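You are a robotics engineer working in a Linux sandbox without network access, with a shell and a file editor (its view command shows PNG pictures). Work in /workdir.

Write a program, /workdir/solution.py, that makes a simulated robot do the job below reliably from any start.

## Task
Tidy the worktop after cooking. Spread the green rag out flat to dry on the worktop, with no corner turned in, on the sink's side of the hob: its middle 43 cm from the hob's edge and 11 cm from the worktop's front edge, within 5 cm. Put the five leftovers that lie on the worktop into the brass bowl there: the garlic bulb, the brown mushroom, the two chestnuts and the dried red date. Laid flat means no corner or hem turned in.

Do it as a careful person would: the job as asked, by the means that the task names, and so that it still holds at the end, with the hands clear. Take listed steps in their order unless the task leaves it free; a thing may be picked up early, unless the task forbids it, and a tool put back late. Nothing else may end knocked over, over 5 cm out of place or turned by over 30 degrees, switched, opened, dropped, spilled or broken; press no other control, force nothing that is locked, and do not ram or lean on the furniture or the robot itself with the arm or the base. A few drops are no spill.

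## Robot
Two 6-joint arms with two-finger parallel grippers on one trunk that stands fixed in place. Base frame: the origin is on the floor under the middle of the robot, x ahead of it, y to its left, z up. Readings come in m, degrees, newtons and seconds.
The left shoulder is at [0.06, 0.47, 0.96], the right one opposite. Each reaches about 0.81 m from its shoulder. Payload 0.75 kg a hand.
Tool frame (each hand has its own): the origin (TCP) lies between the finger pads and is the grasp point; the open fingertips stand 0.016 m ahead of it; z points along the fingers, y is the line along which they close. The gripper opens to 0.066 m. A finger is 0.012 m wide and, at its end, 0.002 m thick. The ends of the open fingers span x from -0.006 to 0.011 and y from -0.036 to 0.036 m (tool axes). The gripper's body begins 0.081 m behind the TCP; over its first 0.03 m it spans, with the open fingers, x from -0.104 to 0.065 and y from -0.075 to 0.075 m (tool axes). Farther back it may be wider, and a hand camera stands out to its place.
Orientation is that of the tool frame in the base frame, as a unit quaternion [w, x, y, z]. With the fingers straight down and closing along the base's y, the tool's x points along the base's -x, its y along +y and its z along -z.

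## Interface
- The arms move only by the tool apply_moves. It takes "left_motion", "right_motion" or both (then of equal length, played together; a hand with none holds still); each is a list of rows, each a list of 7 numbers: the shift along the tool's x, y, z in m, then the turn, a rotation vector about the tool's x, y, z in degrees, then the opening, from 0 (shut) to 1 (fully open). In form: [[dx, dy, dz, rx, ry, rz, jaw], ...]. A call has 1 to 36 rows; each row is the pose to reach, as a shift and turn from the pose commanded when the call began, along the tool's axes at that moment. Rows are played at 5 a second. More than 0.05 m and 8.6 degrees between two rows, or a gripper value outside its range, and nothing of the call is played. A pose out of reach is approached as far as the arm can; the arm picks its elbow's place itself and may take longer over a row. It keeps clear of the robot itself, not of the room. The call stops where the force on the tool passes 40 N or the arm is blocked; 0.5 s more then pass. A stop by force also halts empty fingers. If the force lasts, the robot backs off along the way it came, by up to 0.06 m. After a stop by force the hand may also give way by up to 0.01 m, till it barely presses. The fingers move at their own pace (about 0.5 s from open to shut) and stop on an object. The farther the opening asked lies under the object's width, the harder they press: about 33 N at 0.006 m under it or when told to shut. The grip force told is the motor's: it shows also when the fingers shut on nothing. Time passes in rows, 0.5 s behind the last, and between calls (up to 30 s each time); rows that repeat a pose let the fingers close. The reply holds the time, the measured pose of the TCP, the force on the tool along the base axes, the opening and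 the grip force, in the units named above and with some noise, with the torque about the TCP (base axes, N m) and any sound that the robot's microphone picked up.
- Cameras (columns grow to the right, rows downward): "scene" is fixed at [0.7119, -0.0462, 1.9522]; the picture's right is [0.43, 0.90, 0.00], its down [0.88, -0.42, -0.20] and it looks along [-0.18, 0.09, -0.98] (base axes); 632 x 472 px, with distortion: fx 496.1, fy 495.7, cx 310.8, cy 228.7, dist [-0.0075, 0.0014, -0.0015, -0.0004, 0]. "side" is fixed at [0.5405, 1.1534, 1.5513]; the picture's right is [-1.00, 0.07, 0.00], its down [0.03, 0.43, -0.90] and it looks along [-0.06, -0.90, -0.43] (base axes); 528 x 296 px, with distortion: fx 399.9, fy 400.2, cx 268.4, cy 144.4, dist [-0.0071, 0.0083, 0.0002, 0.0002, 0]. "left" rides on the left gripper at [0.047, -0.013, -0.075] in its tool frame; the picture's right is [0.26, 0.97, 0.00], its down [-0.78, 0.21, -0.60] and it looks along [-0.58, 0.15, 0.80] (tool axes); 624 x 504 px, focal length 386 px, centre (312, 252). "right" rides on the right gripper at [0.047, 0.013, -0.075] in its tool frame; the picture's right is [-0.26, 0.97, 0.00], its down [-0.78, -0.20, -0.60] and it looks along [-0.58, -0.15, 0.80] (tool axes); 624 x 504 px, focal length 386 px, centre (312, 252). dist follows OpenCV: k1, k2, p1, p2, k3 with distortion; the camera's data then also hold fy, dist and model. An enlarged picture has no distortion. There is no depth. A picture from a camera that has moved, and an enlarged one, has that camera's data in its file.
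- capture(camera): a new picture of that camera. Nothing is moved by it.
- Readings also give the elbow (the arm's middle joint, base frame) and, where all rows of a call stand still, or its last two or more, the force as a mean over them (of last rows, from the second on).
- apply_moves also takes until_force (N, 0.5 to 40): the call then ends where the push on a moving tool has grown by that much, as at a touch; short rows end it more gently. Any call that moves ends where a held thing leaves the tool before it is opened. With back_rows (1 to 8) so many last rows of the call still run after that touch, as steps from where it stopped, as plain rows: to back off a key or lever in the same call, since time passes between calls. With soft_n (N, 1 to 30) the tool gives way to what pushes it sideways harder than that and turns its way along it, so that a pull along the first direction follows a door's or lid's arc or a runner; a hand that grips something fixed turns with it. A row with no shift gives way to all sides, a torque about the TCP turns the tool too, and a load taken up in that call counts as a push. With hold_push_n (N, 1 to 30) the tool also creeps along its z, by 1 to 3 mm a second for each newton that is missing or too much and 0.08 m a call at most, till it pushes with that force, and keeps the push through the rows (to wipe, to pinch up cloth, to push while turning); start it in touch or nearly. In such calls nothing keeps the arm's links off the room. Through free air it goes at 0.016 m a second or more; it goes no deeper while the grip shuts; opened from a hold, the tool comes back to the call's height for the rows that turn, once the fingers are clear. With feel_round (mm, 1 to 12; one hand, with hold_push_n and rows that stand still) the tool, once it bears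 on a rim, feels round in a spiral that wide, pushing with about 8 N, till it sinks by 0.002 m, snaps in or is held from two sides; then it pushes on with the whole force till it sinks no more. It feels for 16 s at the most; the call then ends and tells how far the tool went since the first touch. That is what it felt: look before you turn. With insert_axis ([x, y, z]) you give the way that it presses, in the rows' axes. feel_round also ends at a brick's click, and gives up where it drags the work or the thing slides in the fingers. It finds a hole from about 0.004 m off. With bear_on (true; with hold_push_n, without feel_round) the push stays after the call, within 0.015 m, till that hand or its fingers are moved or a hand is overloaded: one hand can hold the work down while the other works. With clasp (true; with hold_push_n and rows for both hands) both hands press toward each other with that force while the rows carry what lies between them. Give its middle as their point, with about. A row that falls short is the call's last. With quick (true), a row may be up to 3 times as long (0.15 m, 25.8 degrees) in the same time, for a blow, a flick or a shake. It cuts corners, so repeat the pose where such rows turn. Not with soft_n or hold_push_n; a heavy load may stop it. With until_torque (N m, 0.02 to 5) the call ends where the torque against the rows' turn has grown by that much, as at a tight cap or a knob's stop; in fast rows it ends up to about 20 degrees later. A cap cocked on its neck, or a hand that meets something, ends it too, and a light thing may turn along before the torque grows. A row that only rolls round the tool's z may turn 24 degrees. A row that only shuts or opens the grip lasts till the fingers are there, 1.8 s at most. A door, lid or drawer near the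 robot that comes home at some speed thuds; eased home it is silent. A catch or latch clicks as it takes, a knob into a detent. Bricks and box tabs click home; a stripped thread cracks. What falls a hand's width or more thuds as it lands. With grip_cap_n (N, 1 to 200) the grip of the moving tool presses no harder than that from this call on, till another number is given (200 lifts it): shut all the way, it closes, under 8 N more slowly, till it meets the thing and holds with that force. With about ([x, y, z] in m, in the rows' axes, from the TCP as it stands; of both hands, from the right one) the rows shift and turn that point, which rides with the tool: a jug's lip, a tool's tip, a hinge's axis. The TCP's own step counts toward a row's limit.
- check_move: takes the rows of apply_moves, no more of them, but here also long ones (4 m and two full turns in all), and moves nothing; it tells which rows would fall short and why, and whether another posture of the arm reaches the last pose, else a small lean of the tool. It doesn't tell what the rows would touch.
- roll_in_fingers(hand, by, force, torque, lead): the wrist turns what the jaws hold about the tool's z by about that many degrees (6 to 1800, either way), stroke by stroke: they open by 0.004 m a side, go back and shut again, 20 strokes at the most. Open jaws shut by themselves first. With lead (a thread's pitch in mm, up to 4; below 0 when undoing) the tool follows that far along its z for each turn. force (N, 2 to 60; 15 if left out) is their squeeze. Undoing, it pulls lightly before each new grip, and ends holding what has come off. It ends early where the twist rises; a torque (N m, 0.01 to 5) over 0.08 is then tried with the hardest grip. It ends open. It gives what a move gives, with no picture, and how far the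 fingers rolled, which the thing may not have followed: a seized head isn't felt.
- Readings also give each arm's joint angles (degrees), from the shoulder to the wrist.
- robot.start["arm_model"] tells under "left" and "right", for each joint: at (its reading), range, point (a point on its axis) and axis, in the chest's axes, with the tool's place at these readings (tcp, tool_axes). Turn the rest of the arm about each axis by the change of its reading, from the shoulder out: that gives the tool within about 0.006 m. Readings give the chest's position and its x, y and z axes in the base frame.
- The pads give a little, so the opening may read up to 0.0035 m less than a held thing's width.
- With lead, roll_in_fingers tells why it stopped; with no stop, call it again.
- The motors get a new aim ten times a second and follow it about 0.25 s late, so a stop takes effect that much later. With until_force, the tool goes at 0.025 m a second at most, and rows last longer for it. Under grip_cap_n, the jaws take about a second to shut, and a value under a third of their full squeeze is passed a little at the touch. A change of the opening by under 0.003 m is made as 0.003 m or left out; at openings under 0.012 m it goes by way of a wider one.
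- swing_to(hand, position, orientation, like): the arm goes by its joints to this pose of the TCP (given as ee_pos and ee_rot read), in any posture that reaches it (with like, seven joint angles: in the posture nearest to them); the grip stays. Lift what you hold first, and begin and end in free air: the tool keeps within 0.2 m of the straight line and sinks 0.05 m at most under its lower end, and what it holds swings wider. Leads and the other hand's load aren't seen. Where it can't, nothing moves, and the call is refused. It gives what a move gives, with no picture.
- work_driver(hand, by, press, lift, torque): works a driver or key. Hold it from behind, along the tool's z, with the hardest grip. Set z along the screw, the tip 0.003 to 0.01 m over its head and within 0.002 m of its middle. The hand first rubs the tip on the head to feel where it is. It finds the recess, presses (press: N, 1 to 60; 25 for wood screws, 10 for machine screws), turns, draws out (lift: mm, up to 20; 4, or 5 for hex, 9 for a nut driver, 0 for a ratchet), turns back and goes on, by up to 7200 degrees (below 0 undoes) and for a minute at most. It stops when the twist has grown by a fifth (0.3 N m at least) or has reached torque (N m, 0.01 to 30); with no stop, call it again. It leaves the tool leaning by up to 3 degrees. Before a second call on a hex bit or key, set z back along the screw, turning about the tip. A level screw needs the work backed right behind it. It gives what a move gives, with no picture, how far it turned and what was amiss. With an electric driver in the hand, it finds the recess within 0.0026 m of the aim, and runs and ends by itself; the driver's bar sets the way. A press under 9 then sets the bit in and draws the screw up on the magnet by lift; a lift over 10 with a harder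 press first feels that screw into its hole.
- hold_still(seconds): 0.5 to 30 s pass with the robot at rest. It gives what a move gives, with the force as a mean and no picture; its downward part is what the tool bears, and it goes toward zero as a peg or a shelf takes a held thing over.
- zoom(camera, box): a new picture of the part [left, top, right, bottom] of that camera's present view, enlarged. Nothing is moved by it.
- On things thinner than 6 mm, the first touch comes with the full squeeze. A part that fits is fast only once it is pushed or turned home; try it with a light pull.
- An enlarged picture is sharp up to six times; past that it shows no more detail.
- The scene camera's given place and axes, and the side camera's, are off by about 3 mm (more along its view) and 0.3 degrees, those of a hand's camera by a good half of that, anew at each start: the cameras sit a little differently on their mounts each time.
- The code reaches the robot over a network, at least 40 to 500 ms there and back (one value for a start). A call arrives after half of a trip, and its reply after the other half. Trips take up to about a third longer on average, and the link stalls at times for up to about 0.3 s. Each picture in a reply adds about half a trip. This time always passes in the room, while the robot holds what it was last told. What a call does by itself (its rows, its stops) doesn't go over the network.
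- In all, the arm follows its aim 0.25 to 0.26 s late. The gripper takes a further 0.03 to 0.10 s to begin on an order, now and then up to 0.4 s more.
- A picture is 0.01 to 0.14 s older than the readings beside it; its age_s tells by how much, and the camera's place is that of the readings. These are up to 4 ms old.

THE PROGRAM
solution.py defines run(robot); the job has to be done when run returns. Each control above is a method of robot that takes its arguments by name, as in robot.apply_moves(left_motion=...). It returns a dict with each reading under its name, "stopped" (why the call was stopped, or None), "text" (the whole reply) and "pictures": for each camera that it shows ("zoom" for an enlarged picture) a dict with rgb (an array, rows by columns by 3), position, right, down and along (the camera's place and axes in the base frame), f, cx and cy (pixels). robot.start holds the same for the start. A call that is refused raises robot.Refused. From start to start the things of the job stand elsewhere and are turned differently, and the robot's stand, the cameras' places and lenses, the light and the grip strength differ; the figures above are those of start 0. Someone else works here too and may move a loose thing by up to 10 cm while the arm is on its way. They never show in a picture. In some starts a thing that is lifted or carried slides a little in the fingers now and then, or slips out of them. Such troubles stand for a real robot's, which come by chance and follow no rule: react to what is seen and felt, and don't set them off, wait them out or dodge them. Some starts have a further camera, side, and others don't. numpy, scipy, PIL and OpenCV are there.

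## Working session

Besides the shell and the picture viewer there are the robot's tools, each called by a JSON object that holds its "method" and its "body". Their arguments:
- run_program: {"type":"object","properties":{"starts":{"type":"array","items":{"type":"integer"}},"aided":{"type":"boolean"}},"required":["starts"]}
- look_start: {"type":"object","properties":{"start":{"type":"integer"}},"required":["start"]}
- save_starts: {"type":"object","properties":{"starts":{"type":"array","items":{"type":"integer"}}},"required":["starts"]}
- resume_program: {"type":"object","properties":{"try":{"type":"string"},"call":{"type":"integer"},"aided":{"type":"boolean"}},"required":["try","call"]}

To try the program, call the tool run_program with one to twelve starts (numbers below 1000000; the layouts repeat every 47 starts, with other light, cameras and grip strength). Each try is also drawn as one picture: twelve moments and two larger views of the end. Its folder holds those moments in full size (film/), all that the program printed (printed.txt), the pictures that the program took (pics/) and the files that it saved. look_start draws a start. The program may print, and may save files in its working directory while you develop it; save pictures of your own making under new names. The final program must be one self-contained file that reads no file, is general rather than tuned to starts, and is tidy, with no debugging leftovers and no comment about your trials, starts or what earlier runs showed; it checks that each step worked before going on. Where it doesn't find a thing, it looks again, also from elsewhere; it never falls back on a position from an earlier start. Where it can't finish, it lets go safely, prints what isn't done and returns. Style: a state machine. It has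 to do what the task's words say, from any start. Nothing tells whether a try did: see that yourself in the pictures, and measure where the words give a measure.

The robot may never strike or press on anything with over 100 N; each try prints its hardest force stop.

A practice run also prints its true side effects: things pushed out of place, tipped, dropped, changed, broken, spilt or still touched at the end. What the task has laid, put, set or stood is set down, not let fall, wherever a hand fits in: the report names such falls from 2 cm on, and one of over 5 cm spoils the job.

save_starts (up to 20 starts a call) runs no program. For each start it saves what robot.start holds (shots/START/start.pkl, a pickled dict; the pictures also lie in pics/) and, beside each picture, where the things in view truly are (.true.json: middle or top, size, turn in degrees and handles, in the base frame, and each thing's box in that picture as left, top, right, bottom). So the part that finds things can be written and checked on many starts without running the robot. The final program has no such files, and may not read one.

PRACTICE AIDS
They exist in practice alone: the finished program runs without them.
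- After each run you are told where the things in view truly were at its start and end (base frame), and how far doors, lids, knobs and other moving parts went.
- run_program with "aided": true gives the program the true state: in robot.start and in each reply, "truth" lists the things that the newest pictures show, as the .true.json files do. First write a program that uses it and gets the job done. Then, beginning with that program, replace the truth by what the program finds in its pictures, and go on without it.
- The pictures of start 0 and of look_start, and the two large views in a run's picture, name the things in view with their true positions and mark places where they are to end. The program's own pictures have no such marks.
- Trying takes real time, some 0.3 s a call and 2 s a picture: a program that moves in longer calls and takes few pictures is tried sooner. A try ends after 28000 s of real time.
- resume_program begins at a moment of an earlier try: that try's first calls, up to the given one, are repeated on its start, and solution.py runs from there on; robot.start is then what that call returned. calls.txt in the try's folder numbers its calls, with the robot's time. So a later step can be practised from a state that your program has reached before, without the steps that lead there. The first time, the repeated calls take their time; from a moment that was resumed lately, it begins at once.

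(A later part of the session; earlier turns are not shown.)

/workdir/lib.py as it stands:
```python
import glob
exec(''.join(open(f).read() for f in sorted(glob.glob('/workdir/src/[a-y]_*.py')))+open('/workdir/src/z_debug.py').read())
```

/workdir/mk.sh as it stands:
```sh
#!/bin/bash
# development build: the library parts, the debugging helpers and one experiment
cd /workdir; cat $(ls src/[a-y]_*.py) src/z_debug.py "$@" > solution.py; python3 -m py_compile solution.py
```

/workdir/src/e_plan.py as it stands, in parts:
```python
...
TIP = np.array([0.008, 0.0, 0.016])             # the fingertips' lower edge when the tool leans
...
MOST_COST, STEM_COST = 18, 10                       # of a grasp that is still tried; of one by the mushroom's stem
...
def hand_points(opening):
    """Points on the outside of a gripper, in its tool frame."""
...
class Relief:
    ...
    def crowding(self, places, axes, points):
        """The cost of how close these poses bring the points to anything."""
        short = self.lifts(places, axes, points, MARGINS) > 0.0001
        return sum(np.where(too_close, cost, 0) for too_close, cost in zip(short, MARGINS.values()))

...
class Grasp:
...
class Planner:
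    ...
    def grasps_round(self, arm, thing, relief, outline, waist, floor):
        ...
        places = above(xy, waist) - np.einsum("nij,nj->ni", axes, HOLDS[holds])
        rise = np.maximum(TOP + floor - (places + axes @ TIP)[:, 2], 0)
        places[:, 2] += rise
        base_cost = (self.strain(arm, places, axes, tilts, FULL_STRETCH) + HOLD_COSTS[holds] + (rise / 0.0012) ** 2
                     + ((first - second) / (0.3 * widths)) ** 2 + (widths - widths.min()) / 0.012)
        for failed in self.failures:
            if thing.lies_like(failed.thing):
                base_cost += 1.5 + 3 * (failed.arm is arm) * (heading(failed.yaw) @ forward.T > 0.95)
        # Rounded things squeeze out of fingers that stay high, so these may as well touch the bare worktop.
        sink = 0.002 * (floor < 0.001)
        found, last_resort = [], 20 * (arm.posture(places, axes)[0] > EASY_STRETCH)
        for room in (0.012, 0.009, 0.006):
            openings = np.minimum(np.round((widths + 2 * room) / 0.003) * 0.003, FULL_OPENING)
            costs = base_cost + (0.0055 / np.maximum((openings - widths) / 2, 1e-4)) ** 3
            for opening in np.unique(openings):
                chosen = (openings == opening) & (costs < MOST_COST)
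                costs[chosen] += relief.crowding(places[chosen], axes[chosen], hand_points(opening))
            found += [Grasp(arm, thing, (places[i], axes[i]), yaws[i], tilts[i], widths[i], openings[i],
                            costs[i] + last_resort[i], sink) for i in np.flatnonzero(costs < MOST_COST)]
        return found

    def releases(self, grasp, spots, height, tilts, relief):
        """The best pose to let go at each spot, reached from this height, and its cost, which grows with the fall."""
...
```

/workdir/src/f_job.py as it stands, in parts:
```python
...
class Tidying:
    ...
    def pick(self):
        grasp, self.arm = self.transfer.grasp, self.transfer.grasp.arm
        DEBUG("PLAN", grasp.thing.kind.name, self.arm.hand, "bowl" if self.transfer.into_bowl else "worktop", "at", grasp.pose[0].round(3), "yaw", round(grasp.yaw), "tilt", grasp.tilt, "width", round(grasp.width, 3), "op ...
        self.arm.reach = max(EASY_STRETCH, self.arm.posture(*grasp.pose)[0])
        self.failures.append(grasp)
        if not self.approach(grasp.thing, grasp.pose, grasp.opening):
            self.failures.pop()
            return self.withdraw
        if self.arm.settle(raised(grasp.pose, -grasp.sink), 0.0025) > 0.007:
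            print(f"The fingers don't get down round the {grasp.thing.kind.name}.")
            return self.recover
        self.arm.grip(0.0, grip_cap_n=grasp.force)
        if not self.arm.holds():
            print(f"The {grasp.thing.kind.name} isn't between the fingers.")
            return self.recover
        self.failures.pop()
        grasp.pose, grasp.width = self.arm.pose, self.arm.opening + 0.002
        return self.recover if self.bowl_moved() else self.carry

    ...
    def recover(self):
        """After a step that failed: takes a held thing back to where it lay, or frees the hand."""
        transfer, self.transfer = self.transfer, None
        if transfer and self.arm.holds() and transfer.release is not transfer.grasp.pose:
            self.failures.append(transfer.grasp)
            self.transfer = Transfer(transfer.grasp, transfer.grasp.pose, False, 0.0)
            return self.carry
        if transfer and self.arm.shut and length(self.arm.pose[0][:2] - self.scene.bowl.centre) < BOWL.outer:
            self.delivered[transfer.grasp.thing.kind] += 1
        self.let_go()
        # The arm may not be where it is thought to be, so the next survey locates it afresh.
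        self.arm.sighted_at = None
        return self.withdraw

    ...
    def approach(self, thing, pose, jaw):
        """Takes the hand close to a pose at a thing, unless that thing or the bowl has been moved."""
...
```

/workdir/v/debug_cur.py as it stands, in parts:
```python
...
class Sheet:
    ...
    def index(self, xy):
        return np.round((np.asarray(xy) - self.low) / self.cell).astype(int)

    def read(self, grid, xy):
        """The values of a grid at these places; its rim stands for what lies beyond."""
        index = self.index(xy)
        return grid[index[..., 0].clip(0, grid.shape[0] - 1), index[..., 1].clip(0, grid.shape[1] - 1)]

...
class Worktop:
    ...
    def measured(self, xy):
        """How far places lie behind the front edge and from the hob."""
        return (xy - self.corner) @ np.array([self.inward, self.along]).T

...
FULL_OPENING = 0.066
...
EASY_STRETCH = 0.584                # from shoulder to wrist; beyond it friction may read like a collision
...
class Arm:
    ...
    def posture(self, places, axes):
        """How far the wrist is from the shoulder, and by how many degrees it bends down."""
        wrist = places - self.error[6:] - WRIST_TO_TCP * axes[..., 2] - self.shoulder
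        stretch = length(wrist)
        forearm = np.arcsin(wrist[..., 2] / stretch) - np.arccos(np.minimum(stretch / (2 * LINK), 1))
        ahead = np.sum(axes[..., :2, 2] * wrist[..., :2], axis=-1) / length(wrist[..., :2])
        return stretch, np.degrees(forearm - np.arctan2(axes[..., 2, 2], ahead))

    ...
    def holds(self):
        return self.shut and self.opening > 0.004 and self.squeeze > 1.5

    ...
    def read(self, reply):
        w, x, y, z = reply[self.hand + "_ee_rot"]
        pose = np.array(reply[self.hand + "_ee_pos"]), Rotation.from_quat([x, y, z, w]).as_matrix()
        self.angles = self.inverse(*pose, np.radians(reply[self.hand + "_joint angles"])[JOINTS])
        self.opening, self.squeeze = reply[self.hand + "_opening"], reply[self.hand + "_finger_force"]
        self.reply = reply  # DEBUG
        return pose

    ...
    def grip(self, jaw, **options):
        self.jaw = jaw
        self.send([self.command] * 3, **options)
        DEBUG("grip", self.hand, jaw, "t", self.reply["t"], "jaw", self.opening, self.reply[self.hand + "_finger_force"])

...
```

```bash
cd /workdir && python3 - <<'E'
s=open('src/e_plan.py').read()
old=s[s.index('        # Rounded things squeeze out'):s.index('        return found\n\n    def releases')]
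new='''        worktop = self.scene.worktop
        from_front = worktop.measured((places + axes @ [0.003, 0.0, TIP[2]])[:, :2])[:, 0]
        found, last_resort = [], 20 * (arm.posture(places, axes)[0] > EASY_STRETCH)
        for room in (0.012, 0.009, 0.006):
            openings = np.minimum(np.round((widths + 2 * room) / 0.003) * 0.003, FULL_OPENING)
            # Rounded things squeeze out of fingers that stay high, so these may as well touch the bare worktop;
            # but a finger that hangs over the front edge would catch on it.
            overhang = np.clip((np.abs(sideways @ worktop.inward) * openings / 2 - from_front) / 0.005, 0, 1)
            sinks = (0.002 - 0.003 * overhang) * (floor < 0.001)
            costs = base_cost + (0.0055 / np.maximum((openings - widths) / 2, 1e-4)) ** 3 + 2 * overhang
            for opening in np.unique(openings):
                chosen = (openings == opening) & (costs < MOST_COST)
                costs[chosen] += relief.crowding(places[chosen], axes[chosen], hand_points(opening))
            found += [Grasp(arm, thing, (places[i], axes[i]), yaws[i], tilts[i], widths[i], openings[i],
                            costs[i] + last_resort[i], sinks[i]) for i in np.flatnonzero(costs < MOST_COST)]
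'''
s=s.replace(old,new); open('src/e_plan.py','w').write(s)
s=open('src/f_job.py').read()
s=s.replace('''        self.failures.append(grasp)
        if not self.approach(grasp.thing, grasp.pose, grasp.opening):
            self.failures.pop()
            return self.withdraw
''','''        if not self.approach(grasp.thing, grasp.pose, grasp.opening):
            self.transfer = None
            return self.withdraw
''')
s=s.replace('''        if not self.arm.holds():
            print(f"The {grasp.thing.kind.name} isn't between the fingers.")
            return self.recover
        self.failures.pop()
''','''        if not self.arm.holds() or self.arm.opening > grasp.width + 0.009:
            print(f"The fingers haven't closed on the {grasp.thing.kind.name}.")
            self.arm.grip(grasp.opening)
            return self.recover
''')
s=s.replace('''        if transfer and self.arm.holds() and transfer.release is not transfer.grasp.pose:
            self.failures.append(transfer.grasp)
''','''        if transfer:
            self.failures.append(transfer.grasp)
        if transfer and self.arm.holds() and transfer.release is not transfer.grasp.pose:
''')
open('src/f_job.py','w').write(s)
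E
sed -n '/def recover/,/def withdraw/p' src/f_job.py; cat t_plan.py | head -50; cat t_stress.py | head -60
```

```text
    def recover(self):
        """After a step that failed: takes a held thing back to where it lay, or frees the hand."""
        transfer, self.transfer = self.transfer, None
        if transfer:
            self.failures.append(transfer.grasp)
        if transfer and self.arm.holds() and transfer.release is not transfer.grasp.pose:
            self.transfer = Transfer(transfer.grasp, transfer.grasp.pose, False, 0.0)
            return self.carry
        if transfer and self.arm.shut and length(self.arm.pose[0][:2] - self.scene.bowl.centre) < BOWL.outer:
            self.delivered[transfer.grasp.thing.kind] += 1
        self.let_go()
        # The arm may not be where it is thought to be, so the next survey locates it afresh.
        self.arm.sighted_at = None
        return self.withdraw

    def withdraw(self):
from lib import *
import lib,json,sys,time,types
from t_see import see
lib.DEBUG=lambda *a:None
def show(T):
    g=T.grasp;R=T.release
    return f"{g.thing.kind.name[:1]}:{g.arm.hand[0]}{'S'*int(g.width<.015)}{'B' if T.into_bowl else 'w'} t{g.tilt} s{g.arm.posture(*g.pose)[0]*1000-500:.0f} c{T.cost:.0f}"
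for s in sys.argv[1:]:
    d=pickle.load(open(f'shots/{s}/start.pkl','rb'));sc=see([d['pictures']['scene']]);sc.gathered=[];sc.heap=sc.heap[:0]
    arms=[Arm(types.SimpleNamespace(start=d),h) for h in HANDS];t0=time.time();o=[]
    def do(T):
        o.append(show(T));g=T.grasp;th=g.thing;c=T.release[0]+T.release[1]@g.in_tool(above(th.centre,th.kind.waist))
        n=th.moved(c[:2],bearing(T.release[1][:,1])-90-g.yaw);sc.loose.remove(th)
        if T.into_bowl: n.base=max(.006,c[2]-TOP-th.kind.waist-.008);sc.gathered.append(n);o[-1]+=f' h{(c[2]-TOP-th.kind.waist)*1000:.0f}'
        else: sc.loose.append(n);o[-1]+=f' @{(sc.worktop.measured(c[:2])*1000).round().astype(int)}'
    for k in range(4):
        P=Planner(sc,arms,[]);S=P.next_slide()
        if S is None: o.append('NOSLIDE');break
        B=P.in_the_way(S.laid)
        if not B:
            tip=S.end[0]+S.end[1]@TIP
            o.append(f'rag t{np.degrees(np.arccos(-S.end[1][2,2])):.0f} press{((tip[:2]-S.laid.centre)*1000).round().astype(int)} sh{((sc.worktop.measured(S.laid.centre)-[.11,.43])*1000).round().astype(int)}');sc.rag=S.laid;break
        T=P.set_aside(B[0],P.swept(S.laid))
        if T is None: o.append('NOASIDE');break
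        do(T)
    for k in range(10):
        if not sc.loose: break
        T=Planner(sc,arms,[]).next_transfer()
        if T is None: o.append('STUCK '+str([t.kind.name for t in sc.loose]));break
        do(T)
    print(s,(sc.worktop.corner-[.473,-.342]).round(2),f'{time.time()-t0:.0f}s',' | '.join(o),flush=True)
from lib import *
import lib,json,sys,time,types
from t_see import see
lib.DEBUG=lambda *a:None
seed,count=int(sys.argv[1]),int(sys.argv[2]); only=[int(a) for a in sys.argv[3:]]
def gap(a,b):
    if cv2.pointPolygonTest(np.float32(b.outline),tuple(map(float,a.centre)),False)>0: return -1
    return min(-cv2.pointPolygonTest(np.float32(b.outline),tuple(map(float,p)),True) for p in traced(a.outline,24))
for trial in only or range(seed,seed+count):
    rng=np.random.default_rng(trial);s=rng.integers(47)
    d=pickle.load(open(f'shots/{s}/start.pkl','rb'));sc=see([d['pictures']['scene']]);sc.gathered=[];sc.heap=sc.heap[:0]
    if len(sc.loose)<5: continue
    arms=[Arm(types.SimpleNamespace(start=d),h) for h in HANDS];o=[];victim=(sc.loose+[sc.rag,sc.bowl])[rng.choice(7,p=[.08,.42,.12,.12,.2,.03,.03])];note=''
    def disturb(th):
        global victim,note
        if th is not victim: return False
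        victim=None
        for _ in range(200):
            n=th.moved(th.centre+rng.uniform(.07,.1)*heading(rng.uniform(0,360)));m=sc.worktop.measured(n.outline)
            if m[:,0].min()>-.004-.02*(th.kind is BOWL) and m[:,1].min()>.006 and m[:,1].max()<.745 and all(gap(n,t)>.007 and gap(t,n)>.007 for t in sc.things if t is not th):
                note=f'{th.kind.name}->{(sc.worktop.measured(n.centre)*1000).round().astype(int)} d{min(a.distance(n.centre) for a in arms):.3f}'
                if th.kind is RAG: sc.rag=n
                elif th.kind is BOWL: sc.bowl=n
                else: sc.loose[sc.loose.index(th)]=n
                return True
    def do(T):
        g=T.grasp;th=g.thing
        if disturb(th) or T.into_bowl and disturb(sc.bowl): return
        c=T.release[0]+T.release[1]@g.in_tool(above(th.centre,th.kind.waist))
        o.append(f"{th.kind.name[:1]}:{g.arm.hand[0]}{'S'*int(g.width<.015)}{'B' if T.into_bowl else 'w'}{g.cost:.0f}")
        n=th.moved(c[:2],bearing(T.release[1][:,1])-90-g.yaw);sc.loose.remove(th)
        if T.into_bowl:
            n.base=max(.006,c[2]-TOP-th.kind.waist-.008);o[-1]+=f'h{(c[2]-TOP-th.kind.waist)*1000:.0f}'
            if th.kind in (MUSHROOM,GARLIC): n.base=.018;sc.gathered.append(n)
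            else: sc.heap=np.vstack([sc.heap,sc.sheet.xy[sc.sheet.filled(n.outline)]])
        else: sc.loose.append(n)
    bad=''
    for k in range(16):
        P=Planner(sc,arms,[]);T=None
        if length(sc.rag.centre-sc.worktop.place(.11,.43))>.015 and 'rag' not in o:
            S=P.next_slide()
            if S:
                B=P.in_the_way(S.laid)
                if not B:
                    if not disturb(sc.rag): sc.rag=S.laid;o.append('rag')
                    continue
                T=P.set_aside(B[0],P.swept(S.laid))
            if T is None: bad+=' ORDER' if S else ' NOSLIDE'
        if not sc.loose: break
        T=T or P.next_transfer()
        if T is None: bad+=' STUCK';break
        do(T)
    else: bad+=' LOOP'
    print(trial,s,(sc.worktop.corner-[.473,-.342]).round(2),note,' '.join(o),bad and '!!'+bad,flush=True)
    if only:
        for th in sc.loose:
            R=Relief(sc,without=[th]);P=Planner(sc,arms,[])
            print('  ',th.kind.name,th.centre.round(3),'bowl',sc.bowl.centre.round(3),[(a.hand,a.distance(th.centre).round(3),[(int(g.tilt),round(g.cost,1)) for g in P.grasps(a,th,R)]) for a in arms],[P.into_bowl(a,th,R) is not None for a in arms])
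```

```bash
cd /workdir && (timeout 560 python3 t_plan.py $(seq 0 23) > v/plan_a.txt 2>&1 &  timeout 560 python3 t_plan.py $(seq 24 46) > v/plan_b.txt 2>&1; wait); cat v/plan_a.txt v/plan_b.txt | sed 's/ s-\?[0-9]*//g; s/ press\[[^]]*\]//; s/ @\[[^]]*\]//g; s/h\[[^]]*\]//; s/ h[0-9]*//g' | cut -c1-170
```

```text
0 [0.01 0.01] 23s m:lw t36 c12 | rag t36 | d:rB t0 c3 | c:rB t50 c8 | c:rB t54 c10 | m:rB t44 c7 | g:rB t20 c5
1 [-0.  0.] 20s m:lw t36 c13 | rag t32 | d:rB t0 c3 | c:rB t48 c7 | c:rB t54 c9 | m:rB t50 c9 | g:rB t12 c5
2 [ 0.01 -0.1 ] 5s m:rw t40 c12 | rag t44 | d:rB t0 c3 | c:rB t28 c5 | c:rB t36 c6 | m:rB t20 c7 | g:rB t8 c4
3 [-0. -0.] 21s m:lw t44 c15 | rag t36 | d:rB t0 c3 | c:rB t44 c6 | c:rB t52 c10 | m:rB t48 c9 | g:rB t12 c4
4 [ 0.   -0.04] 15s m:rw t48 c12 | rag t40 | d:rB t0 c3 | c:rB t36 c5 | c:rB t48 c7 | m:rB t4 c8 | g:rB t8 c5
5 [ 0. -0.] 19s m:rw t40 c13 | rag t36 | d:rB t0 c4 | c:rB t44 c6 | c:rB t54 c11 | m:rB t24 c7 | g:rB t16 c4
6 [-0.  0.] 15s m:lw t48 c15 | rag t32 | d:rB t0 c3 | c:rB t48 c7 | c:rB t54 c8 | m:rB t48 c8 | g:rB t12 c4
7 [0.   0.01] 20s m:lw t32 c13 | rag t36 | d:rB t0 c3 | c:rB t50 c8 | c:rB t54 c10 | m:rB t44 c8 | g:rB t8 c5
8 [-0.  0.] 22s m:lw t48 c13 | rag t32 | d:rB t0 c3 | c:rB t50 c8 | c:rB t54 c9 | m:rB t40 c7 | g:rB t12 c5
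9 [ 0.   -0.04] 14s m:rw t50 c12 | rag t40 | d:rB t0 c3 | c:rB t36 c6 | c:rB t48 c6 | m:rB t24 c6 | g:rB t24 c8
10 [ 0.01 -0.05] 14s m:rw t24 c11 | rag t40 | d:rB t0 c3 | c:rB t36 c5 | c:rB t48 c8 | m:rB t20 c6 | g:rB t8 c6
11 [ 0. -0.] 22s m:lw t32 c12 | rag t36 | d:rB t0 c3 | c:rB t48 c8 | c:rB t54 c9 | m:rB t40 c8 | g:rB t12 c5
12 [ 0.01 -0.1 ] 5s m:rw t44 c11 | rag t44 | d:rB t0 c3 | c:rB t24 c5 | c:rB t40 c6 | m:rB t28 c6 | g:rB t0 c4
13 [ 0.05 -0.04] 19s m:lw t48 c15 | rag t44 | d:rB t0 c3 | c:rB t48 c7 | c:rB t54 c8 | m:rB t44 c8 | g:rB t28 c6
14 [ 0.05 -0.05] 25s m:rw t50 c14 | rag t44 | d:rB t0 c3 | c:rB t40 c6 | c:rB t52 c9 | m:rB t0 c8 | g:rB t24 c7
15 [ 0.01 -0.04] 13s m:lw t48 c14 | rag t40 | d:rB t0 c3 | c:rB t40 c6 | c:rB t48 c6 | m:rB t44 c7 | g:rB t16 c5
16 [0.01 0.05] 24s m:lw t24 c16 | rag t28 | d:rB t0 c4 | c:rB t54 c13 | c:lB t0 c16 | m:rB t48 c13 | g:rB t40 c10
17 [0.   0.05] 19s m:lw t32 c18 | rag t28 | d:rB t0 c4 | c:rB t50 c11 | c:lB t0 c15 | m:rB t56 c13 | g:rB t8 c7
18 [0.   0.05] 22s m:lw t32 c16 | rag t28 | d:rB t0 c4 | c:rB t54 c13 | c:lB t0 c16 | m:rB t50 c13 | g:rB t16 c9
19 [-0.  0.] 20s m:lw t36 c14 | rag t32 | d:rB t0 c3 | c:rB t48 c7 | c:rB t54 c9 | m:rB t48 c8 | g:rB t16 c4
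20 [-0.  0.] 17s m:lw t36 c13 | rag t32 | d:rB t0 c3 | c:rB t48 c7 | c:rB t54 c8 | m:rB t48 c8 | g:rB t0 c4
21 [-0.    0.04] 24s m:lw t20 c17 | rag t28 | d:rB t0 c4 | c:rB t54 c10 | c:lB t0 c16 | m:lB t20 c14 | g:rB t12 c12
22 [-0.   -0.05] 14s m:rw t48 c11 | rag t36 | d:rB t0 c3 | c:rB t32 c5 | c:rB t48 c7 | m:rB t28 c6 | g:rB t0 c4
23 [-0.  0.] 22s m:lw t36 c15 | rag t32 | d:rB t0 c3 | c:rB t44 c6 | c:rB t54 c9 | m:rB t54 c10 | g:rw t36 c8 | g:rB t8 c5
24 [-0.   -0.05] 7s m:rw t44 c12 | rag t36 | d:rB t0 c3 | c:rB t32 c5 | c:rB t44 c6 | m:rB t0 c7 | g:rB t12 c5
25 [ 0.05 -0.  ] 22s m:lw t40 c16 | rag t40 | d:rB t0 c4 | c:rB t54 c10 | c:lw t20 c25 | c:rB t52 c14 | m:rB t48 c8 | g:rB t40 c8
26 [0.05 0.  ] 22s m:lw t36 c16 | rag t40 | d:rB t0 c4 | c:rB t54 c11 | c:lw t20 c25 | c:rB t52 c14 | m:rB t48 c8 | g:rB t20 c6
27 [ 0.   -0.04] 17s m:rw t32 c13 | rag t36 | d:rB t0 c3 | c:rB t36 c6 | c:rB t48 c8 | m:rB t4 c7 | g:rB t24 c6
28 [0. 0.] 20s m:lw t32 c13 | rag t36 | d:rB t0 c3 | c:rB t50 c8 | c:rB t54 c10 | m:rB t48 c8 | g:rB t8 c5
29 [ 0.05 -0.05] 21s m:rw t50 c16 | rag t40 | d:rB t4 c3 | c:rB t40 c6 | c:rB t52 c9 | m:rB t0 c8 | g:rB t24 c7
30 [0.05 0.  ] 23s m:rw t48 c14 | rag t40 | d:rB t0 c4 | c:rB t52 c8 | c:lw t36 c15 | c:rB t50 c9 | m:rB t20 c8 | g:rB t36 c10
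31 [-0. -0.] 16s m:lw t48 c14 | rag t36 | d:rB t0 c3 | c:rB t48 c7 | c:rB t54 c9 | m:rB t48 c9
32 [-0.  -0.1] 6s m:rw t40 c10 | rag t44 | d:rB t0 c3 | c:rB t28 c5 | c:rB t36 c6 | m:rB t24 c7 | g:rB t16 c5
33 [ 0.  -0.1] 5s m:rw t36 c9 | rag t44 | d:rB t0 c3 | c:rB t24 c5 | c:rB t36 c6 | m:rB t16 c6 | g:rB t0 c4
34 [ 0.06 -0.05] 15s m:rw t52 c15 | rag t48 | d:rB t0 c4 | c:rB t44 c6 | c:rB t52 c9 | m:rB t24 c7 | g:rB t36 c7
35 [-0.    0.01] 26s m:lw t28 c14 | rag t32 | d:rB t0 c3 | c:rB t50 c7 | c:rB t54 c10 | m:rB t48 c9 | g:rB t16 c5
36 [0.05 0.01] 21s m:lw t44 c16 | rag t40 | d:rB t0 c4 | c:rB t54 c10 | c:lw t24 c25 | c:rB t54 c14 | m:rB t52 c10 | g:rB t16 c5
37 [0.01 0.  ] 16s m:lw t36 c12 | rag t36 | d:rB t0 c3 | c:rB t48 c7 | c:rB t54 c10 | m:rB t44 c7 | g:rB t4 c4
38 [-0.   -0.06] 7s m:rw t32 c11 | rag t40 | d:rB t0 c3 | c:rB t36 c5 | c:rB t44 c7 | m:rB t20 c6 | g:rB t8 c4
39 [-0.  0.] 20s m:lw t28 c12 | rag t36 | d:rB t0 c3 | c:rB t48 c7 | c:rB t54 c9 | m:rB t50 c8 | g:rB t28 c7
40 [0.01 0.06] 27s m:lw t28 c18 | rag t28 | d:rB t0 c4 | c:lB t4 c14 | m:lB t20 c14 | c:lw t20 c28 | c:rB t50 c24 | g:rB t16 c11
41 [-0.   -0.05] 16s m:rw t48 c12 | rag t36 | d:rB t0 c3 | c:rB t32 c5 | c:rB t44 c7 | m:rB t32 c7 | g:rB t0 c4
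42 [0.05 0.  ] 18s m:lw t52 c20 | rag t40 | d:rB t0 c4 | c:rB t54 c9 | c:lw t24 c21 | c:rB t52 c14 | m:rB t48 c9 | g:rB t12 c6
43 [-0.  0.] 14s rag t36 | d:rB t0 c3 | c:rB t44 c6 | c:rB t54 c10 | m:rSB t44 c19 | g:rB t4 c5
44 [0. 0.] 20s m:lw t28 c12 | rag t36 | d:rB t0 c3 | c:rB t48 c8 | c:rB t54 c9 | m:rB t44 c7 | g:rB t0 c4
45 [0. 0.] 26s m:lw t28 c13 | rag t36 | d:rB t0 c3 | c:rB t48 c7 | c:rB t54 c10 | m:rB t48 c8 | g:rB t28 c8
46 [ 0. -0.] 18s m:rw t48 c16 | rag t36 | d:rB t0 c3 | c:rB t44 c6 | c:rB t54 c11 | m:rB t12 c6 | g:rB t16 c6
```

```bash
cd /workdir && ./mk.sh
```

```text
(no output)
```

{"method": "run_program", "body": {"starts": [632]}}

```text
start 632: the program ran to its end; ended at 206 s after 135 calls; force stops 0; side effects: garlic bulb was let fall 3 cm into its place; chestnut was let fall 3 cm into its place; picture: runs/058_start632/film.png
truly, at the start (base frame, m): green rag middle [0.56, 0.349, 0.881], its own corners [[0.495, 0.409, 0.881], [0.528, 0.266, 0.881], [0.625, 0.289, 0.881], [0.591, 0.431, 0.881]], 100% lying open; worktop top [0.64, -0.05, 0.88], turned -90.0 degrees; dried jujube middle [0.485, -0.225, 0.888], turned -90.0 degrees; brass bowl middle [0.515, -0.064, 0.908], turned -90.0 degrees; garlic bulb middle [0.571, -0.205, 0.898], turned -171.0 degrees; shiitake mushroom middle [0.551, 0.117, 0.897], turned -33.0 degrees; chestnut middle [0.485, 0.125, 0.89], turned -90.0 degrees; chestnut middle [0.485, 0.18, 0.89], turned -90.0 degrees
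truly, at the end (base frame, m): green rag middle [0.586, 0.144, 0.881], its own corners [[0.536, 0.217, 0.881], [0.537, 0.069, 0.881], [0.636, 0.071, 0.881], [0.634, 0.217, 0.881]], 100% lying open; worktop top [0.64, -0.05, 0.88], turned -90.0 degrees; dried jujube middle [0.51, -0.053, 0.892], turned -52.0 degrees; brass bowl middle [0.515, -0.064, 0.908], turned -90.0 degrees; garlic bulb middle [0.49, -0.074, 0.911], turned 134.0 degrees; shiitake mushroom middle [0.523, -0.043, 0.919], turned -2.0 degrees; chestnut middle [0.518, -0.08, 0.894], turned -103.0 degrees; chestnut middle [0.537, -0.074, 0.899], turned -142.0 degrees
truly, parts that move: top kitchen drawer slides from 0 (shut) to 400 (open) mm: 0 at the start, 0 to 0 on the way, 0 at the end; tap lever turns from 0 (shut) to 55 (open) degrees: 0 at the start, 0 to 0 on the way, 0 at the end
The rag is laid out and the leftovers are in the bowl.
```

{"method": "run_program", "body": {"starts": [648,649,650,651,652,653,654,655,656,657,683,687]}}

```text
start 648: the program ran to its end; ended at 241 s after 154 calls; force stops 0; side effects: none; picture: runs/059_start648/film.png
truly, at the start (base frame, m): green rag middle [0.56, 0.299, 0.881], its own corners [[0.495, 0.359, 0.881], [0.528, 0.216, 0.881], [0.625, 0.239, 0.881], [0.591, 0.381, 0.881]], 100% lying open; worktop top [0.64, -0.1, 0.88], turned -90.0 degrees; dried jujube middle [0.485, -0.275, 0.888], turned -90.0 degrees; brass bowl middle [0.515, -0.114, 0.908], turned -90.0 degrees; garlic bulb middle [0.565, -0.287, 0.898], turned -150.0 degrees; shiitake mushroom middle [0.552, 0.031, 0.897], turned 67.0 degrees; chestnut middle [0.485, 0.075, 0.89], turned -90.0 degrees; chestnut middle [0.485, 0.13, 0.89],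 turned -90.0 degrees
truly, at the end (base frame, m): green rag middle [0.585, 0.089, 0.881], its own corners [[0.534, 0.161, 0.881], [0.537, 0.014, 0.881], [0.636, 0.016, 0.881], [0.632, 0.163, 0.881]], 100% lying open; worktop top [0.64, -0.1, 0.88], turned -90.0 degrees; dried jujube middle [0.522, -0.114, 0.892], turned -65.0 degrees; brass bowl middle [0.515, -0.114, 0.908], turned -90.0 degrees; garlic bulb middle [0.504, -0.139, 0.925], turned -87.0 degrees; shiitake mushroom middle [0.515, -0.094, 0.913], turned 79.0 degrees; chestnut middle [0.489, -0.115, 0.898], turned -80.0 degrees; chestnut middle [0.53, -0.131, 0.896], turned -115.0 degrees
truly, parts that move: top kitchen drawer slides from 0 (shut) to 400 (open) mm: 0 at the start, 0 to 0 on the way, 0 at the end; tap lever turns from 0 (shut) to 55 (open) degrees: 0 at the start, 0 to 0 on the way, 0 at the end
The rag is laid out and the leftovers are in the bowl.

start 649: the program ran to its end; ended at 236 s after 136 calls; force stops 0; side effects: none; picture: runs/059_start649/film.png
truly, at the start (base frame, m): green rag middle [0.56, 0.249, 0.881], its own corners [[0.495, 0.309, 0.881], [0.528, 0.166, 0.881], [0.625, 0.19, 0.881], [0.591, 0.331, 0.881]], 100% lying open; worktop top [0.64, -0.15, 0.88], turned -90.0 degrees; dried jujube middle [0.485, -0.325, 0.888], turned -90.0 degrees; brass bowl middle [0.515, -0.164, 0.908], turned -90.0 degrees; garlic bulb middle [0.593, -0.278, 0.898], turned -63.0 degrees; shiitake mushroom middle [0.566, -0.013, 0.897], turned -172.0 degrees; chestnut middle [0.485, 0.025, 0.89], turned -90.0 degrees; chestnut middle [0.485, 0.08, 0.89], turned -90.0 degrees
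truly, at the end (base frame, m): green rag middle [0.585, 0.033, 0.881], its own corners [[0.535, 0.107, 0.881], [0.536, -0.042, 0.881], [0.635, -0.039, 0.881], [0.633, 0.107, 0.881]], 100% lying open; worktop top [0.64, -0.15, 0.88], turned -90.0 degrees; dried jujube middle [0.532, -0.178, 0.892], turned -32.0 degrees; brass bowl middle [0.514, -0.165, 0.908], turned -89.0 degrees; garlic bulb middle [0.49, -0.177, 0.925], turned -117.0 degrees; shiitake mushroom middle [0.526, -0.152, 0.91], turned 171.0 degrees; chestnut middle [0.499, -0.166, 0.894], turned -116.0 degrees; chestnut middle [0.509, -0.188, 0.898], turned -147.0 degrees
truly, parts that move: top kitchen drawer slides from 0 (shut) to 400 (open) mm: 0 at the start, 0 to 0 on the way, 0 at the end; tap lever turns from 0 (shut) to 55 (open) degrees: 0 at the start, 0 to 0 on the way, 0 at the end
The rag is laid out and the leftovers are in the bowl.

start 650: the program ran to its end; ended at 299 s after 155 calls; force stops 0; side effects: none; picture: runs/059_start650/film.png
truly, at the start (base frame, m): green rag middle [0.56, 0.299, 0.881], its own corners [[0.495, 0.359, 0.881], [0.528, 0.216, 0.881], [0.625, 0.24, 0.881], [0.591, 0.381, 0.881]], 100% lying open; worktop top [0.64, -0.1, 0.88], turned -90.0 degrees; dried jujube middle [0.485, -0.275, 0.888], turned -90.0 degrees; brass bowl middle [0.515, -0.114, 0.908], turned -90.0 degrees; garlic bulb middle [0.617, -0.215, 0.898], turned 10.0 degrees; shiitake mushroom middle [0.578, 0.091, 0.897], turned 94.0 degrees; chestnut middle [0.485, 0.075, 0.89], turned -90.0 degrees; chestnut middle [0.485, 0.13, 0.89], turned -90.0 degrees
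truly, at the end (base frame, m): green rag middle [0.585, 0.09, 0.881], its own corners [[0.533, 0.162, 0.881], [0.537, 0.015, 0.881], [0.636, 0.018, 0.881], [0.63, 0.165, 0.881]], 100% lying open; worktop top [0.64, -0.1, 0.88], turned -90.0 degrees; dried jujube middle [0.53, -0.124, 0.892], turned -68.0 degrees; brass bowl middle [0.515, -0.114, 0.908], turned -90.0 degrees; garlic bulb middle [0.512, -0.137, 0.913], turned 11.0 degrees; shiitake mushroom middle [0.53, -0.098, 0.915], turned 131.0 degrees; chestnut middle [0.489, -0.117, 0.899], turned -70.0 degrees; chestnut middle [0.511, -0.098, 0.894], turned -70.0 degrees
truly, parts that move: top kitchen drawer slides from 0 (shut) to 400 (open) mm: 0 at the start, 0 to 0 on the way, 0 at the end; tap lever turns from 0 (shut) to 55 (open) degrees: 0 at the start, 0 to 0 on the way, 0 at the end
The rag is laid out and the leftovers are in the bowl.

start 651: the program ran to its end; ended at 221 s after 139 calls; force stops 0; side effects: chestnut was let fall 3 cm into its place; picture: runs/059_start651/film.png
truly, at the start (base frame, m): green rag middle [0.56, 0.349, 0.881], its own corners [[0.495, 0.409, 0.881], [0.528, 0.266, 0.881], [0.625, 0.29, 0.881], [0.591, 0.431, 0.881]], 100% lying open; worktop top [0.64, -0.05, 0.88], turned -90.0 degrees; dried jujube middle [0.485, -0.225, 0.888], turned -90.0 degrees; brass bowl middle [0.515, -0.064, 0.908], turned -90.0 degrees; garlic bulb middle [0.575, -0.215, 0.898], turned 107.0 degrees; shiitake mushroom middle [0.597, 0.129, 0.897], turned -73.0 degrees; chestnut middle [0.485, 0.125, 0.89], turned -90.0 degrees; chestnut middle [0.485, 0.18, 0.89], turned -90.0 degrees
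truly, at the end (base frame, m): green rag middle [0.586, 0.139, 0.881], its own corners [[0.535, 0.211, 0.881], [0.539, 0.063, 0.881], [0.637, 0.067, 0.881], [0.632, 0.213, 0.881]], 100% lying open; worktop top [0.64, -0.05, 0.88], turned -90.0 degrees; dried jujube middle [0.511, -0.044, 0.892], turned -47.0 degrees; brass bowl middle [0.515, -0.064, 0.908], turned -90.0 degrees; garlic bulb middle [0.497, -0.085, 0.914], turned 172.0 degrees; shiitake mushroom middle [0.53, -0.048, 0.915], turned -53.0 degrees; chestnut middle [0.494, -0.057, 0.901], turned -68.0 degrees; chestnut middle [0.527, -0.081, 0.894], turned -132.0 degrees
truly, parts that move: top kitchen drawer slides from 0 (shut) to 400 (open) mm: 0 at the start, 0 to 0 on the way, 0 at the end; tap lever turns from 0 (shut) to 55 (open) degrees: 0 at the start, 0 to 0 on the way, 0 at the end
The rag is laid out and the leftovers are in the bowl.

start 652: the program ran to its end; ended at 239 s after 135 calls; force stops 0; side effects: none; picture: runs/059_start652/film.png
truly, at the start (base frame, m): green rag middle [0.56, 0.249, 0.881], its own corners [[0.495, 0.309, 0.881], [0.528, 0.166, 0.881], [0.625, 0.189, 0.881], [0.591, 0.331, 0.881]], 100% lying open; worktop top [0.64, -0.15, 0.88], turned -90.0 degrees; dried jujube middle [0.485, -0.325, 0.888], turned -90.0 degrees; brass bowl middle [0.515, -0.164, 0.908], turned -90.0 degrees; garlic bulb middle [0.571, -0.322, 0.898], turned 1.0 degrees; shiitake mushroom middle [0.556, -0.027, 0.897], turned 145.0 degrees; chestnut middle [0.485, 0.025, 0.89], turned -90.0 degrees; chestnut middle [0.485, 0.08, 0.89], turned -90.0 degrees
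truly, at the end (base frame, m): green rag middle [0.585, 0.04, 0.881], its own corners [[0.534, 0.113, 0.881], [0.536, -0.035, 0.881], [0.635, -0.032, 0.881], [0.632, 0.114, 0.881]], 100% lying open; worktop top [0.64, -0.15, 0.88], turned -90.0 degrees; dried jujube middle [0.507, -0.149, 0.892], turned -54.0 degrees; brass bowl middle [0.515, -0.164, 0.908], turned -90.0 degrees; garlic bulb middle [0.493, -0.175, 0.917], turned 102.0 degrees; shiitake mushroom middle [0.529, -0.147, 0.917], turned -153.0 degrees; chestnut middle [0.534, -0.164, 0.894], turned -106.0 degrees; chestnut middle [0.515, -0.183, 0.896], turned 154.0 degrees
truly, parts that move: top kitchen drawer slides from 0 (shut) to 400 (open) mm: 0 at the start, 0 to 0 on the way, 0 at the end; tap lever turns from 0 (shut) to 55 (open) degrees: 0 at the start, 0 to 0 on the way, 0 at the end
The rag is laid out and the leftovers are in the bowl.

start 653: the program ran to its end; ended at 264 s after 175 calls; force stops 0; side effects: none; picture: runs/059_start653/film.png
truly, at the start (base frame, m): green rag middle [0.61, 0.299, 0.881], its own corners [[0.545, 0.359, 0.881], [0.578, 0.216, 0.881], [0.675, 0.24, 0.881], [0.641, 0.381, 0.881]], 100% lying open; worktop top [0.69, -0.1, 0.88], turned -90.0 degrees; dried jujube middle [0.535, -0.275, 0.888], turned -90.0 degrees; brass bowl middle [0.565, -0.114, 0.908], turned -90.0 degrees; garlic bulb middle [0.606, -0.301, 0.898], turned -58.0 degrees; shiitake mushroom middle [0.624, -0.009, 0.897], turned 87.0 degrees; chestnut middle [0.535, 0.075, 0.89], turned -90.0 degrees; chestnut middle [0.535, 0.13, 0.89], turned -90.0 degrees
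truly, at the end (base frame, m): green rag middle [0.634, 0.094, 0.881], its own corners [[0.581, 0.165, 0.881], [0.587, 0.018, 0.881], [0.686, 0.023, 0.881], [0.679, 0.169, 0.881]], 100% lying open; worktop top [0.69, -0.1, 0.88], turned -90.0 degrees; brass bowl middle [0.565, -0.114, 0.908], turned -90.0 degrees; garlic bulb middle [0.544, -0.127, 0.92], turned -79.0 degrees; shiitake mushroom middle [0.582, -0.098, 0.919], turned 120.0 degrees; chestnut middle [0.579, -0.116, 0.894], turned -140.0 degrees; chestnut middle [0.56, -0.096, 0.896], turned -168.0 degrees
truly, parts that move: top kitchen drawer slides from 0 (shut) to 400 (open) mm: 0 at the start, 0 to 0 on the way, 0 at the end; tap lever turns from 0 (shut) to 55 (open) degrees: 0 at the start, 0 to 0 on the way, 0 at the end
The rag is laid out and the leftovers are in the bowl.

start 654: the program ran to its end; ended at 184 s after 116 calls; force stops 0; side effects: none; picture: runs/059_start654/film.png
truly, at the start (base frame, m): green rag middle [0.56, 0.299, 0.881], its own corners [[0.495, 0.359, 0.881], [0.528, 0.216, 0.881], [0.625, 0.24, 0.881], [0.591, 0.381, 0.881]], 100% lying open; worktop top [0.64, -0.1, 0.88], turned -90.0 degrees; dried jujube middle [0.485, -0.275, 0.888], turned -90.0 degrees; brass bowl middle [0.515, -0.114, 0.908], turned -90.0 degrees; garlic bulb middle [0.556, -0.227, 0.898], turned 45.0 degrees; shiitake mushroom middle [0.626, -0.048, 0.897], turned -84.0 degrees; chestnut middle [0.485, 0.075, 0.89], turned -90.0 degrees; chestnut middle [0.485, 0.13, 0.89], turned -90.0 degrees
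truly, at the end (base frame, m): green rag middle [0.585, 0.09, 0.881], its own corners [[0.534, 0.163, 0.881], [0.536, 0.015, 0.881], [0.635, 0.017, 0.881], [0.632, 0.163, 0.881]], 100% lying open; worktop top [0.64, -0.1, 0.88], turned -90.0 degrees; dried jujube middle [0.511, -0.093, 0.892], turned -64.0 degrees; brass bowl middle [0.515, -0.114, 0.908], turned -90.0 degrees; garlic bulb middle [0.54, -0.113, 0.91], turned -53.0 degrees; shiitake mushroom middle [0.498, -0.131, 0.92], turned -39.0 degrees; chestnut middle [0.487, -0.116, 0.896], turned -73.0 degrees; chestnut middle [0.517, -0.121, 0.894], turned -110.0 degrees
truly, parts that move: tap lever turns from 0 (shut) to 55 (open) degrees: 0 at the start, 0 to 0 on the way, 0 at the end; top kitchen drawer slides from 0 (shut) to 400 (open) mm: 0 at the start, 0 to 0 on the way, 0 at the end
The rag is laid out and the leftovers are in the bowl.

start 655: the program ran to its end; ended at 280 s after 159 calls; force stops 0; side effects: chestnut was let fall 2 cm into its place; picture: runs/059_start655/film.png
truly, at the start (base frame, m): green rag middle [0.56, 0.299, 0.881], its own corners [[0.495, 0.359, 0.881], [0.528, 0.216, 0.881], [0.625, 0.239, 0.881], [0.591, 0.381, 0.881]], 100% lying open; worktop top [0.64, -0.1, 0.88], turned -90.0 degrees; dried jujube middle [0.485, -0.275, 0.888], turned -90.0 degrees; brass bowl middle [0.515, -0.114, 0.908], turned -90.0 degrees; garlic bulb middle [0.562, -0.281, 0.898], turned 30.0 degrees; shiitake mushroom middle [0.562, 0.088, 0.897], turned -70.0 degrees; chestnut middle [0.485, 0.075, 0.89], turned -90.0 degrees; chestnut middle [0.485, 0.13, 0.89], turned -90.0 degrees
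truly, at the end (base frame, m): green rag middle [0.585, 0.092, 0.881], its own corners [[0.533, 0.164, 0.881], [0.539, 0.016, 0.881], [0.637, 0.021, 0.881], [0.631, 0.167, 0.881]], 100% lying open; worktop top [0.64, -0.1, 0.88], turned -90.0 degrees; brass bowl middle [0.515, -0.114, 0.908], turned -90.0 degrees; garlic bulb middle [0.501, -0.132, 0.917], turned 1.0 degrees; shiitake mushroom middle [0.536, -0.104, 0.92], turned -60.0 degrees; chestnut middle [0.535, -0.107, 0.894], turned -104.0 degrees; chestnut middle [0.494, -0.102, 0.898], turned -146.0 degrees
truly, parts that move: top kitchen drawer slides from 0 (shut) to 400 (open) mm: 0 at the start, 0 to 0 on the way, 0 at the end; tap lever turns from 0 (shut) to 55 (open) degrees: 0 at the start, 0 to 0 on the way, 0 at the end
The rag is laid out and the leftovers are in the bowl.

start 656: the program ran to its end; ended at 207 s after 136 calls; force stops 0; side effects: none; picture: runs/059_start656/film.png
truly, at the start (base frame, m): green rag middle [0.56, 0.299, 0.881], its own corners [[0.495, 0.359, 0.881], [0.528, 0.216, 0.881], [0.625, 0.24, 0.881], [0.591, 0.381, 0.881]], 100% lying open; worktop top [0.64, -0.1, 0.88], turned -90.0 degrees; dried jujube middle [0.485, -0.275, 0.888], turned -90.0 degrees; brass bowl middle [0.515, -0.114, 0.908], turned -90.0 degrees; garlic bulb middle [0.608, -0.298, 0.898], turned 88.0 degrees; shiitake mushroom middle [0.566, 0.089, 0.897], turned 67.0 degrees; chestnut middle [0.485, 0.075, 0.89], turned -90.0 degrees; chestnut middle [0.485, 0.13, 0.89], turned -90.0 degrees
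truly, at the end (base frame, m): green rag middle [0.584, 0.095, 0.881], its own corners [[0.534, 0.168, 0.881], [0.534, 0.02, 0.881], [0.633, 0.022, 0.881], [0.632, 0.168, 0.881]], 100% lying open; worktop top [0.64, -0.1, 0.88], turned -90.0 degrees; dried jujube middle [0.513, -0.11, 0.892], turned -50.0 degrees; brass bowl middle [0.515, -0.114, 0.908], turned -90.0 degrees; garlic bulb middle [0.489, -0.123, 0.923], turned 28.0 degrees; shiitake mushroom middle [0.532, -0.117, 0.91], turned 118.0 degrees; chestnut middle [0.516, -0.089, 0.896], turned -9.0 degrees; chestnut middle [0.498, -0.126, 0.899], turned -53.0 degrees
truly, parts that move: top kitchen drawer slides from 0 (shut) to 400 (open) mm: 0 at the start, 0 to 0 on the way, 0 at the end; tap lever turns from 0 (shut) to 55 (open) degrees: 0 at the start, 0 to 0 on the way, 0 at the end
The rag is laid out and the leftovers are in the bowl.

start 657: the program ran to its end; ended at 221 s after 136 calls; force stops 0; side effects: none; picture: runs/059_start657/film.png
truly, at the start (base frame, m): green rag middle [0.56, 0.299, 0.881], its own corners [[0.495, 0.359, 0.881], [0.528, 0.216, 0.881], [0.625, 0.239, 0.881], [0.591, 0.381, 0.881]], 100% lying open; worktop top [0.64, -0.1, 0.88], turned -90.0 degrees; dried jujube middle [0.485, -0.275, 0.888], turned -90.0 degrees; brass bowl middle [0.515, -0.114, 0.908], turned -90.0 degrees; garlic bulb middle [0.59, -0.223, 0.898], turned 170.0 degrees; shiitake mushroom middle [0.546, 0.042, 0.897], turned -7.0 degrees; chestnut middle [0.485, 0.075, 0.89], turned -90.0 degrees; chestnut middle [0.485, 0.13, 0.89], turned -90.0 degrees
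truly, at the end (base frame, m): green rag middle [0.586, 0.09, 0.881], its own corners [[0.536, 0.164, 0.881], [0.537, 0.016, 0.881], [0.636, 0.018, 0.881], [0.634, 0.164, 0.881]], 100% lying open; worktop top [0.64, -0.1, 0.88], turned -90.0 degrees; dried jujube middle [0.519, -0.132, 0.892], turned -71.0 degrees; brass bowl middle [0.515, -0.114, 0.908], turned -90.0 degrees; garlic bulb middle [0.494, -0.131, 0.914], turned 152.0 degrees; shiitake mushroom middle [0.534, -0.104, 0.919], turned 20.0 degrees; chestnut middle [0.528, -0.105, 0.894], turned -52.0 degrees; chestnut middle [0.5, -0.112, 0.894], turned -107.0 degrees
truly, parts that move: top kitchen drawer slides from 0 (shut) to 400 (open) mm: 0 at the start, 0 to 0 on the way, 0 at the end; tap lever turns from 0 (shut) to 55 (open) degrees: 0 at the start, 0 to 0 on the way, 0 at the end
The rag is laid out and the leftovers are in the bowl.

start 683: the program ran to its end; ended at 230 s after 157 calls; force stops 0; side effects: garlic bulb was let fall 2 cm into its place; picture: runs/059_start683/film.png
truly, at the start (base frame, m): green rag middle [0.61, 0.299, 0.881], its own corners [[0.545, 0.359, 0.881], [0.578, 0.216, 0.881], [0.675, 0.24, 0.881], [0.641, 0.381, 0.881]], 100% lying open; worktop top [0.69, -0.1, 0.88], turned -90.0 degrees; dried jujube middle [0.535, -0.275, 0.888], turned -90.0 degrees; brass bowl middle [0.565, -0.114, 0.908], turned -90.0 degrees; garlic bulb middle [0.677, -0.192, 0.898], turned 72.0 degrees; shiitake mushroom middle [0.611, 0.052, 0.897], turned 157.0 degrees; chestnut middle [0.535, 0.075, 0.89], turned -90.0 degrees; chestnut middle [0.535, 0.13, 0.89], turned -90.0 degrees
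truly, at the end (base frame, m): green rag middle [0.636, 0.089, 0.881], its own corners [[0.584, 0.161, 0.881], [0.589, 0.013, 0.881], [0.688, 0.018, 0.881], [0.682, 0.164, 0.881]], 100% lying open; worktop top [0.69, -0.1, 0.88], turned -90.0 degrees; dried jujube middle [0.576, -0.099, 0.892], turned -68.0 degrees; brass bowl middle [0.565, -0.114, 0.908], turned -90.0 degrees; garlic bulb middle [0.546, -0.126, 0.916], turned 29.0 degrees; shiitake mushroom middle [0.586, -0.111, 0.915], turned -170.0 degrees; chestnut middle [0.566, -0.124, 0.894], turned -74.0 degrees; chestnut middle [0.554, -0.097, 0.899], turned -125.0 degrees
truly, parts that move: top kitchen drawer slides from 0 (shut) to 400 (open) mm: 0 at the start, 0 to 0 on the way, 0 at the end; tap lever turns from 0 (shut) to 55 (open) degrees: 0 at the start, 0 to 0 on the way, 0 at the end
The rag is laid out and the leftovers are in the bowl.

start 687: the program ran to its end; ended at 242 s after 135 calls; force stops 0; side effects: none; picture: runs/059_start687/film.png
truly, at the start (base frame, m): green rag middle [0.61, 0.249, 0.881], its own corners [[0.545, 0.309, 0.881], [0.578, 0.166, 0.881], [0.675, 0.189, 0.881], [0.641, 0.331, 0.881]], 100% lying open; worktop top [0.69, -0.15, 0.88], turned -90.0 degrees; dried jujube middle [0.535, -0.325, 0.888], turned -90.0 degrees; brass bowl middle [0.565, -0.164, 0.908], turned -90.0 degrees; garlic bulb middle [0.613, -0.267, 0.898], turned -176.0 degrees; shiitake mushroom middle [0.602, -0.027, 0.897], turned 39.0 degrees; chestnut middle [0.535, 0.025, 0.89], turned -90.0 degrees; chestnut middle [0.535, 0.08, 0.89], turned -90.0 degrees
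truly, at the end (base frame, m): green rag middle [0.634, 0.039, 0.881], its own corners [[0.583, 0.112, 0.881], [0.586, -0.036, 0.881], [0.685, -0.033, 0.881], [0.682, 0.113, 0.881]], 100% lying open; worktop top [0.69, -0.15, 0.88], turned -90.0 degrees; dried jujube middle [0.544, -0.16, 0.892], turned -9.0 degrees; brass bowl middle [0.565, -0.164, 0.908], turned -90.0 degrees; garlic bulb middle [0.548, -0.178, 0.917], turned 143.0 degrees; shiitake mushroom middle [0.583, -0.146, 0.919], turned 15.0 degrees; chestnut middle [0.569, -0.149, 0.894], turned -110.0 degrees; chestnut middle [0.583, -0.174, 0.894], turned -174.0 degrees
truly, parts that move: top kitchen drawer slides from 0 (shut) to 400 (open) mm: 0 at the start, 0 to 0 on the way, 0 at the end; tap lever turns from 0 (shut) to 55 (open) degrees: 0 at the start, 0 to 0 on the way, 0 at the end
The rag is laid out and the leftovers are in the bowl.
```

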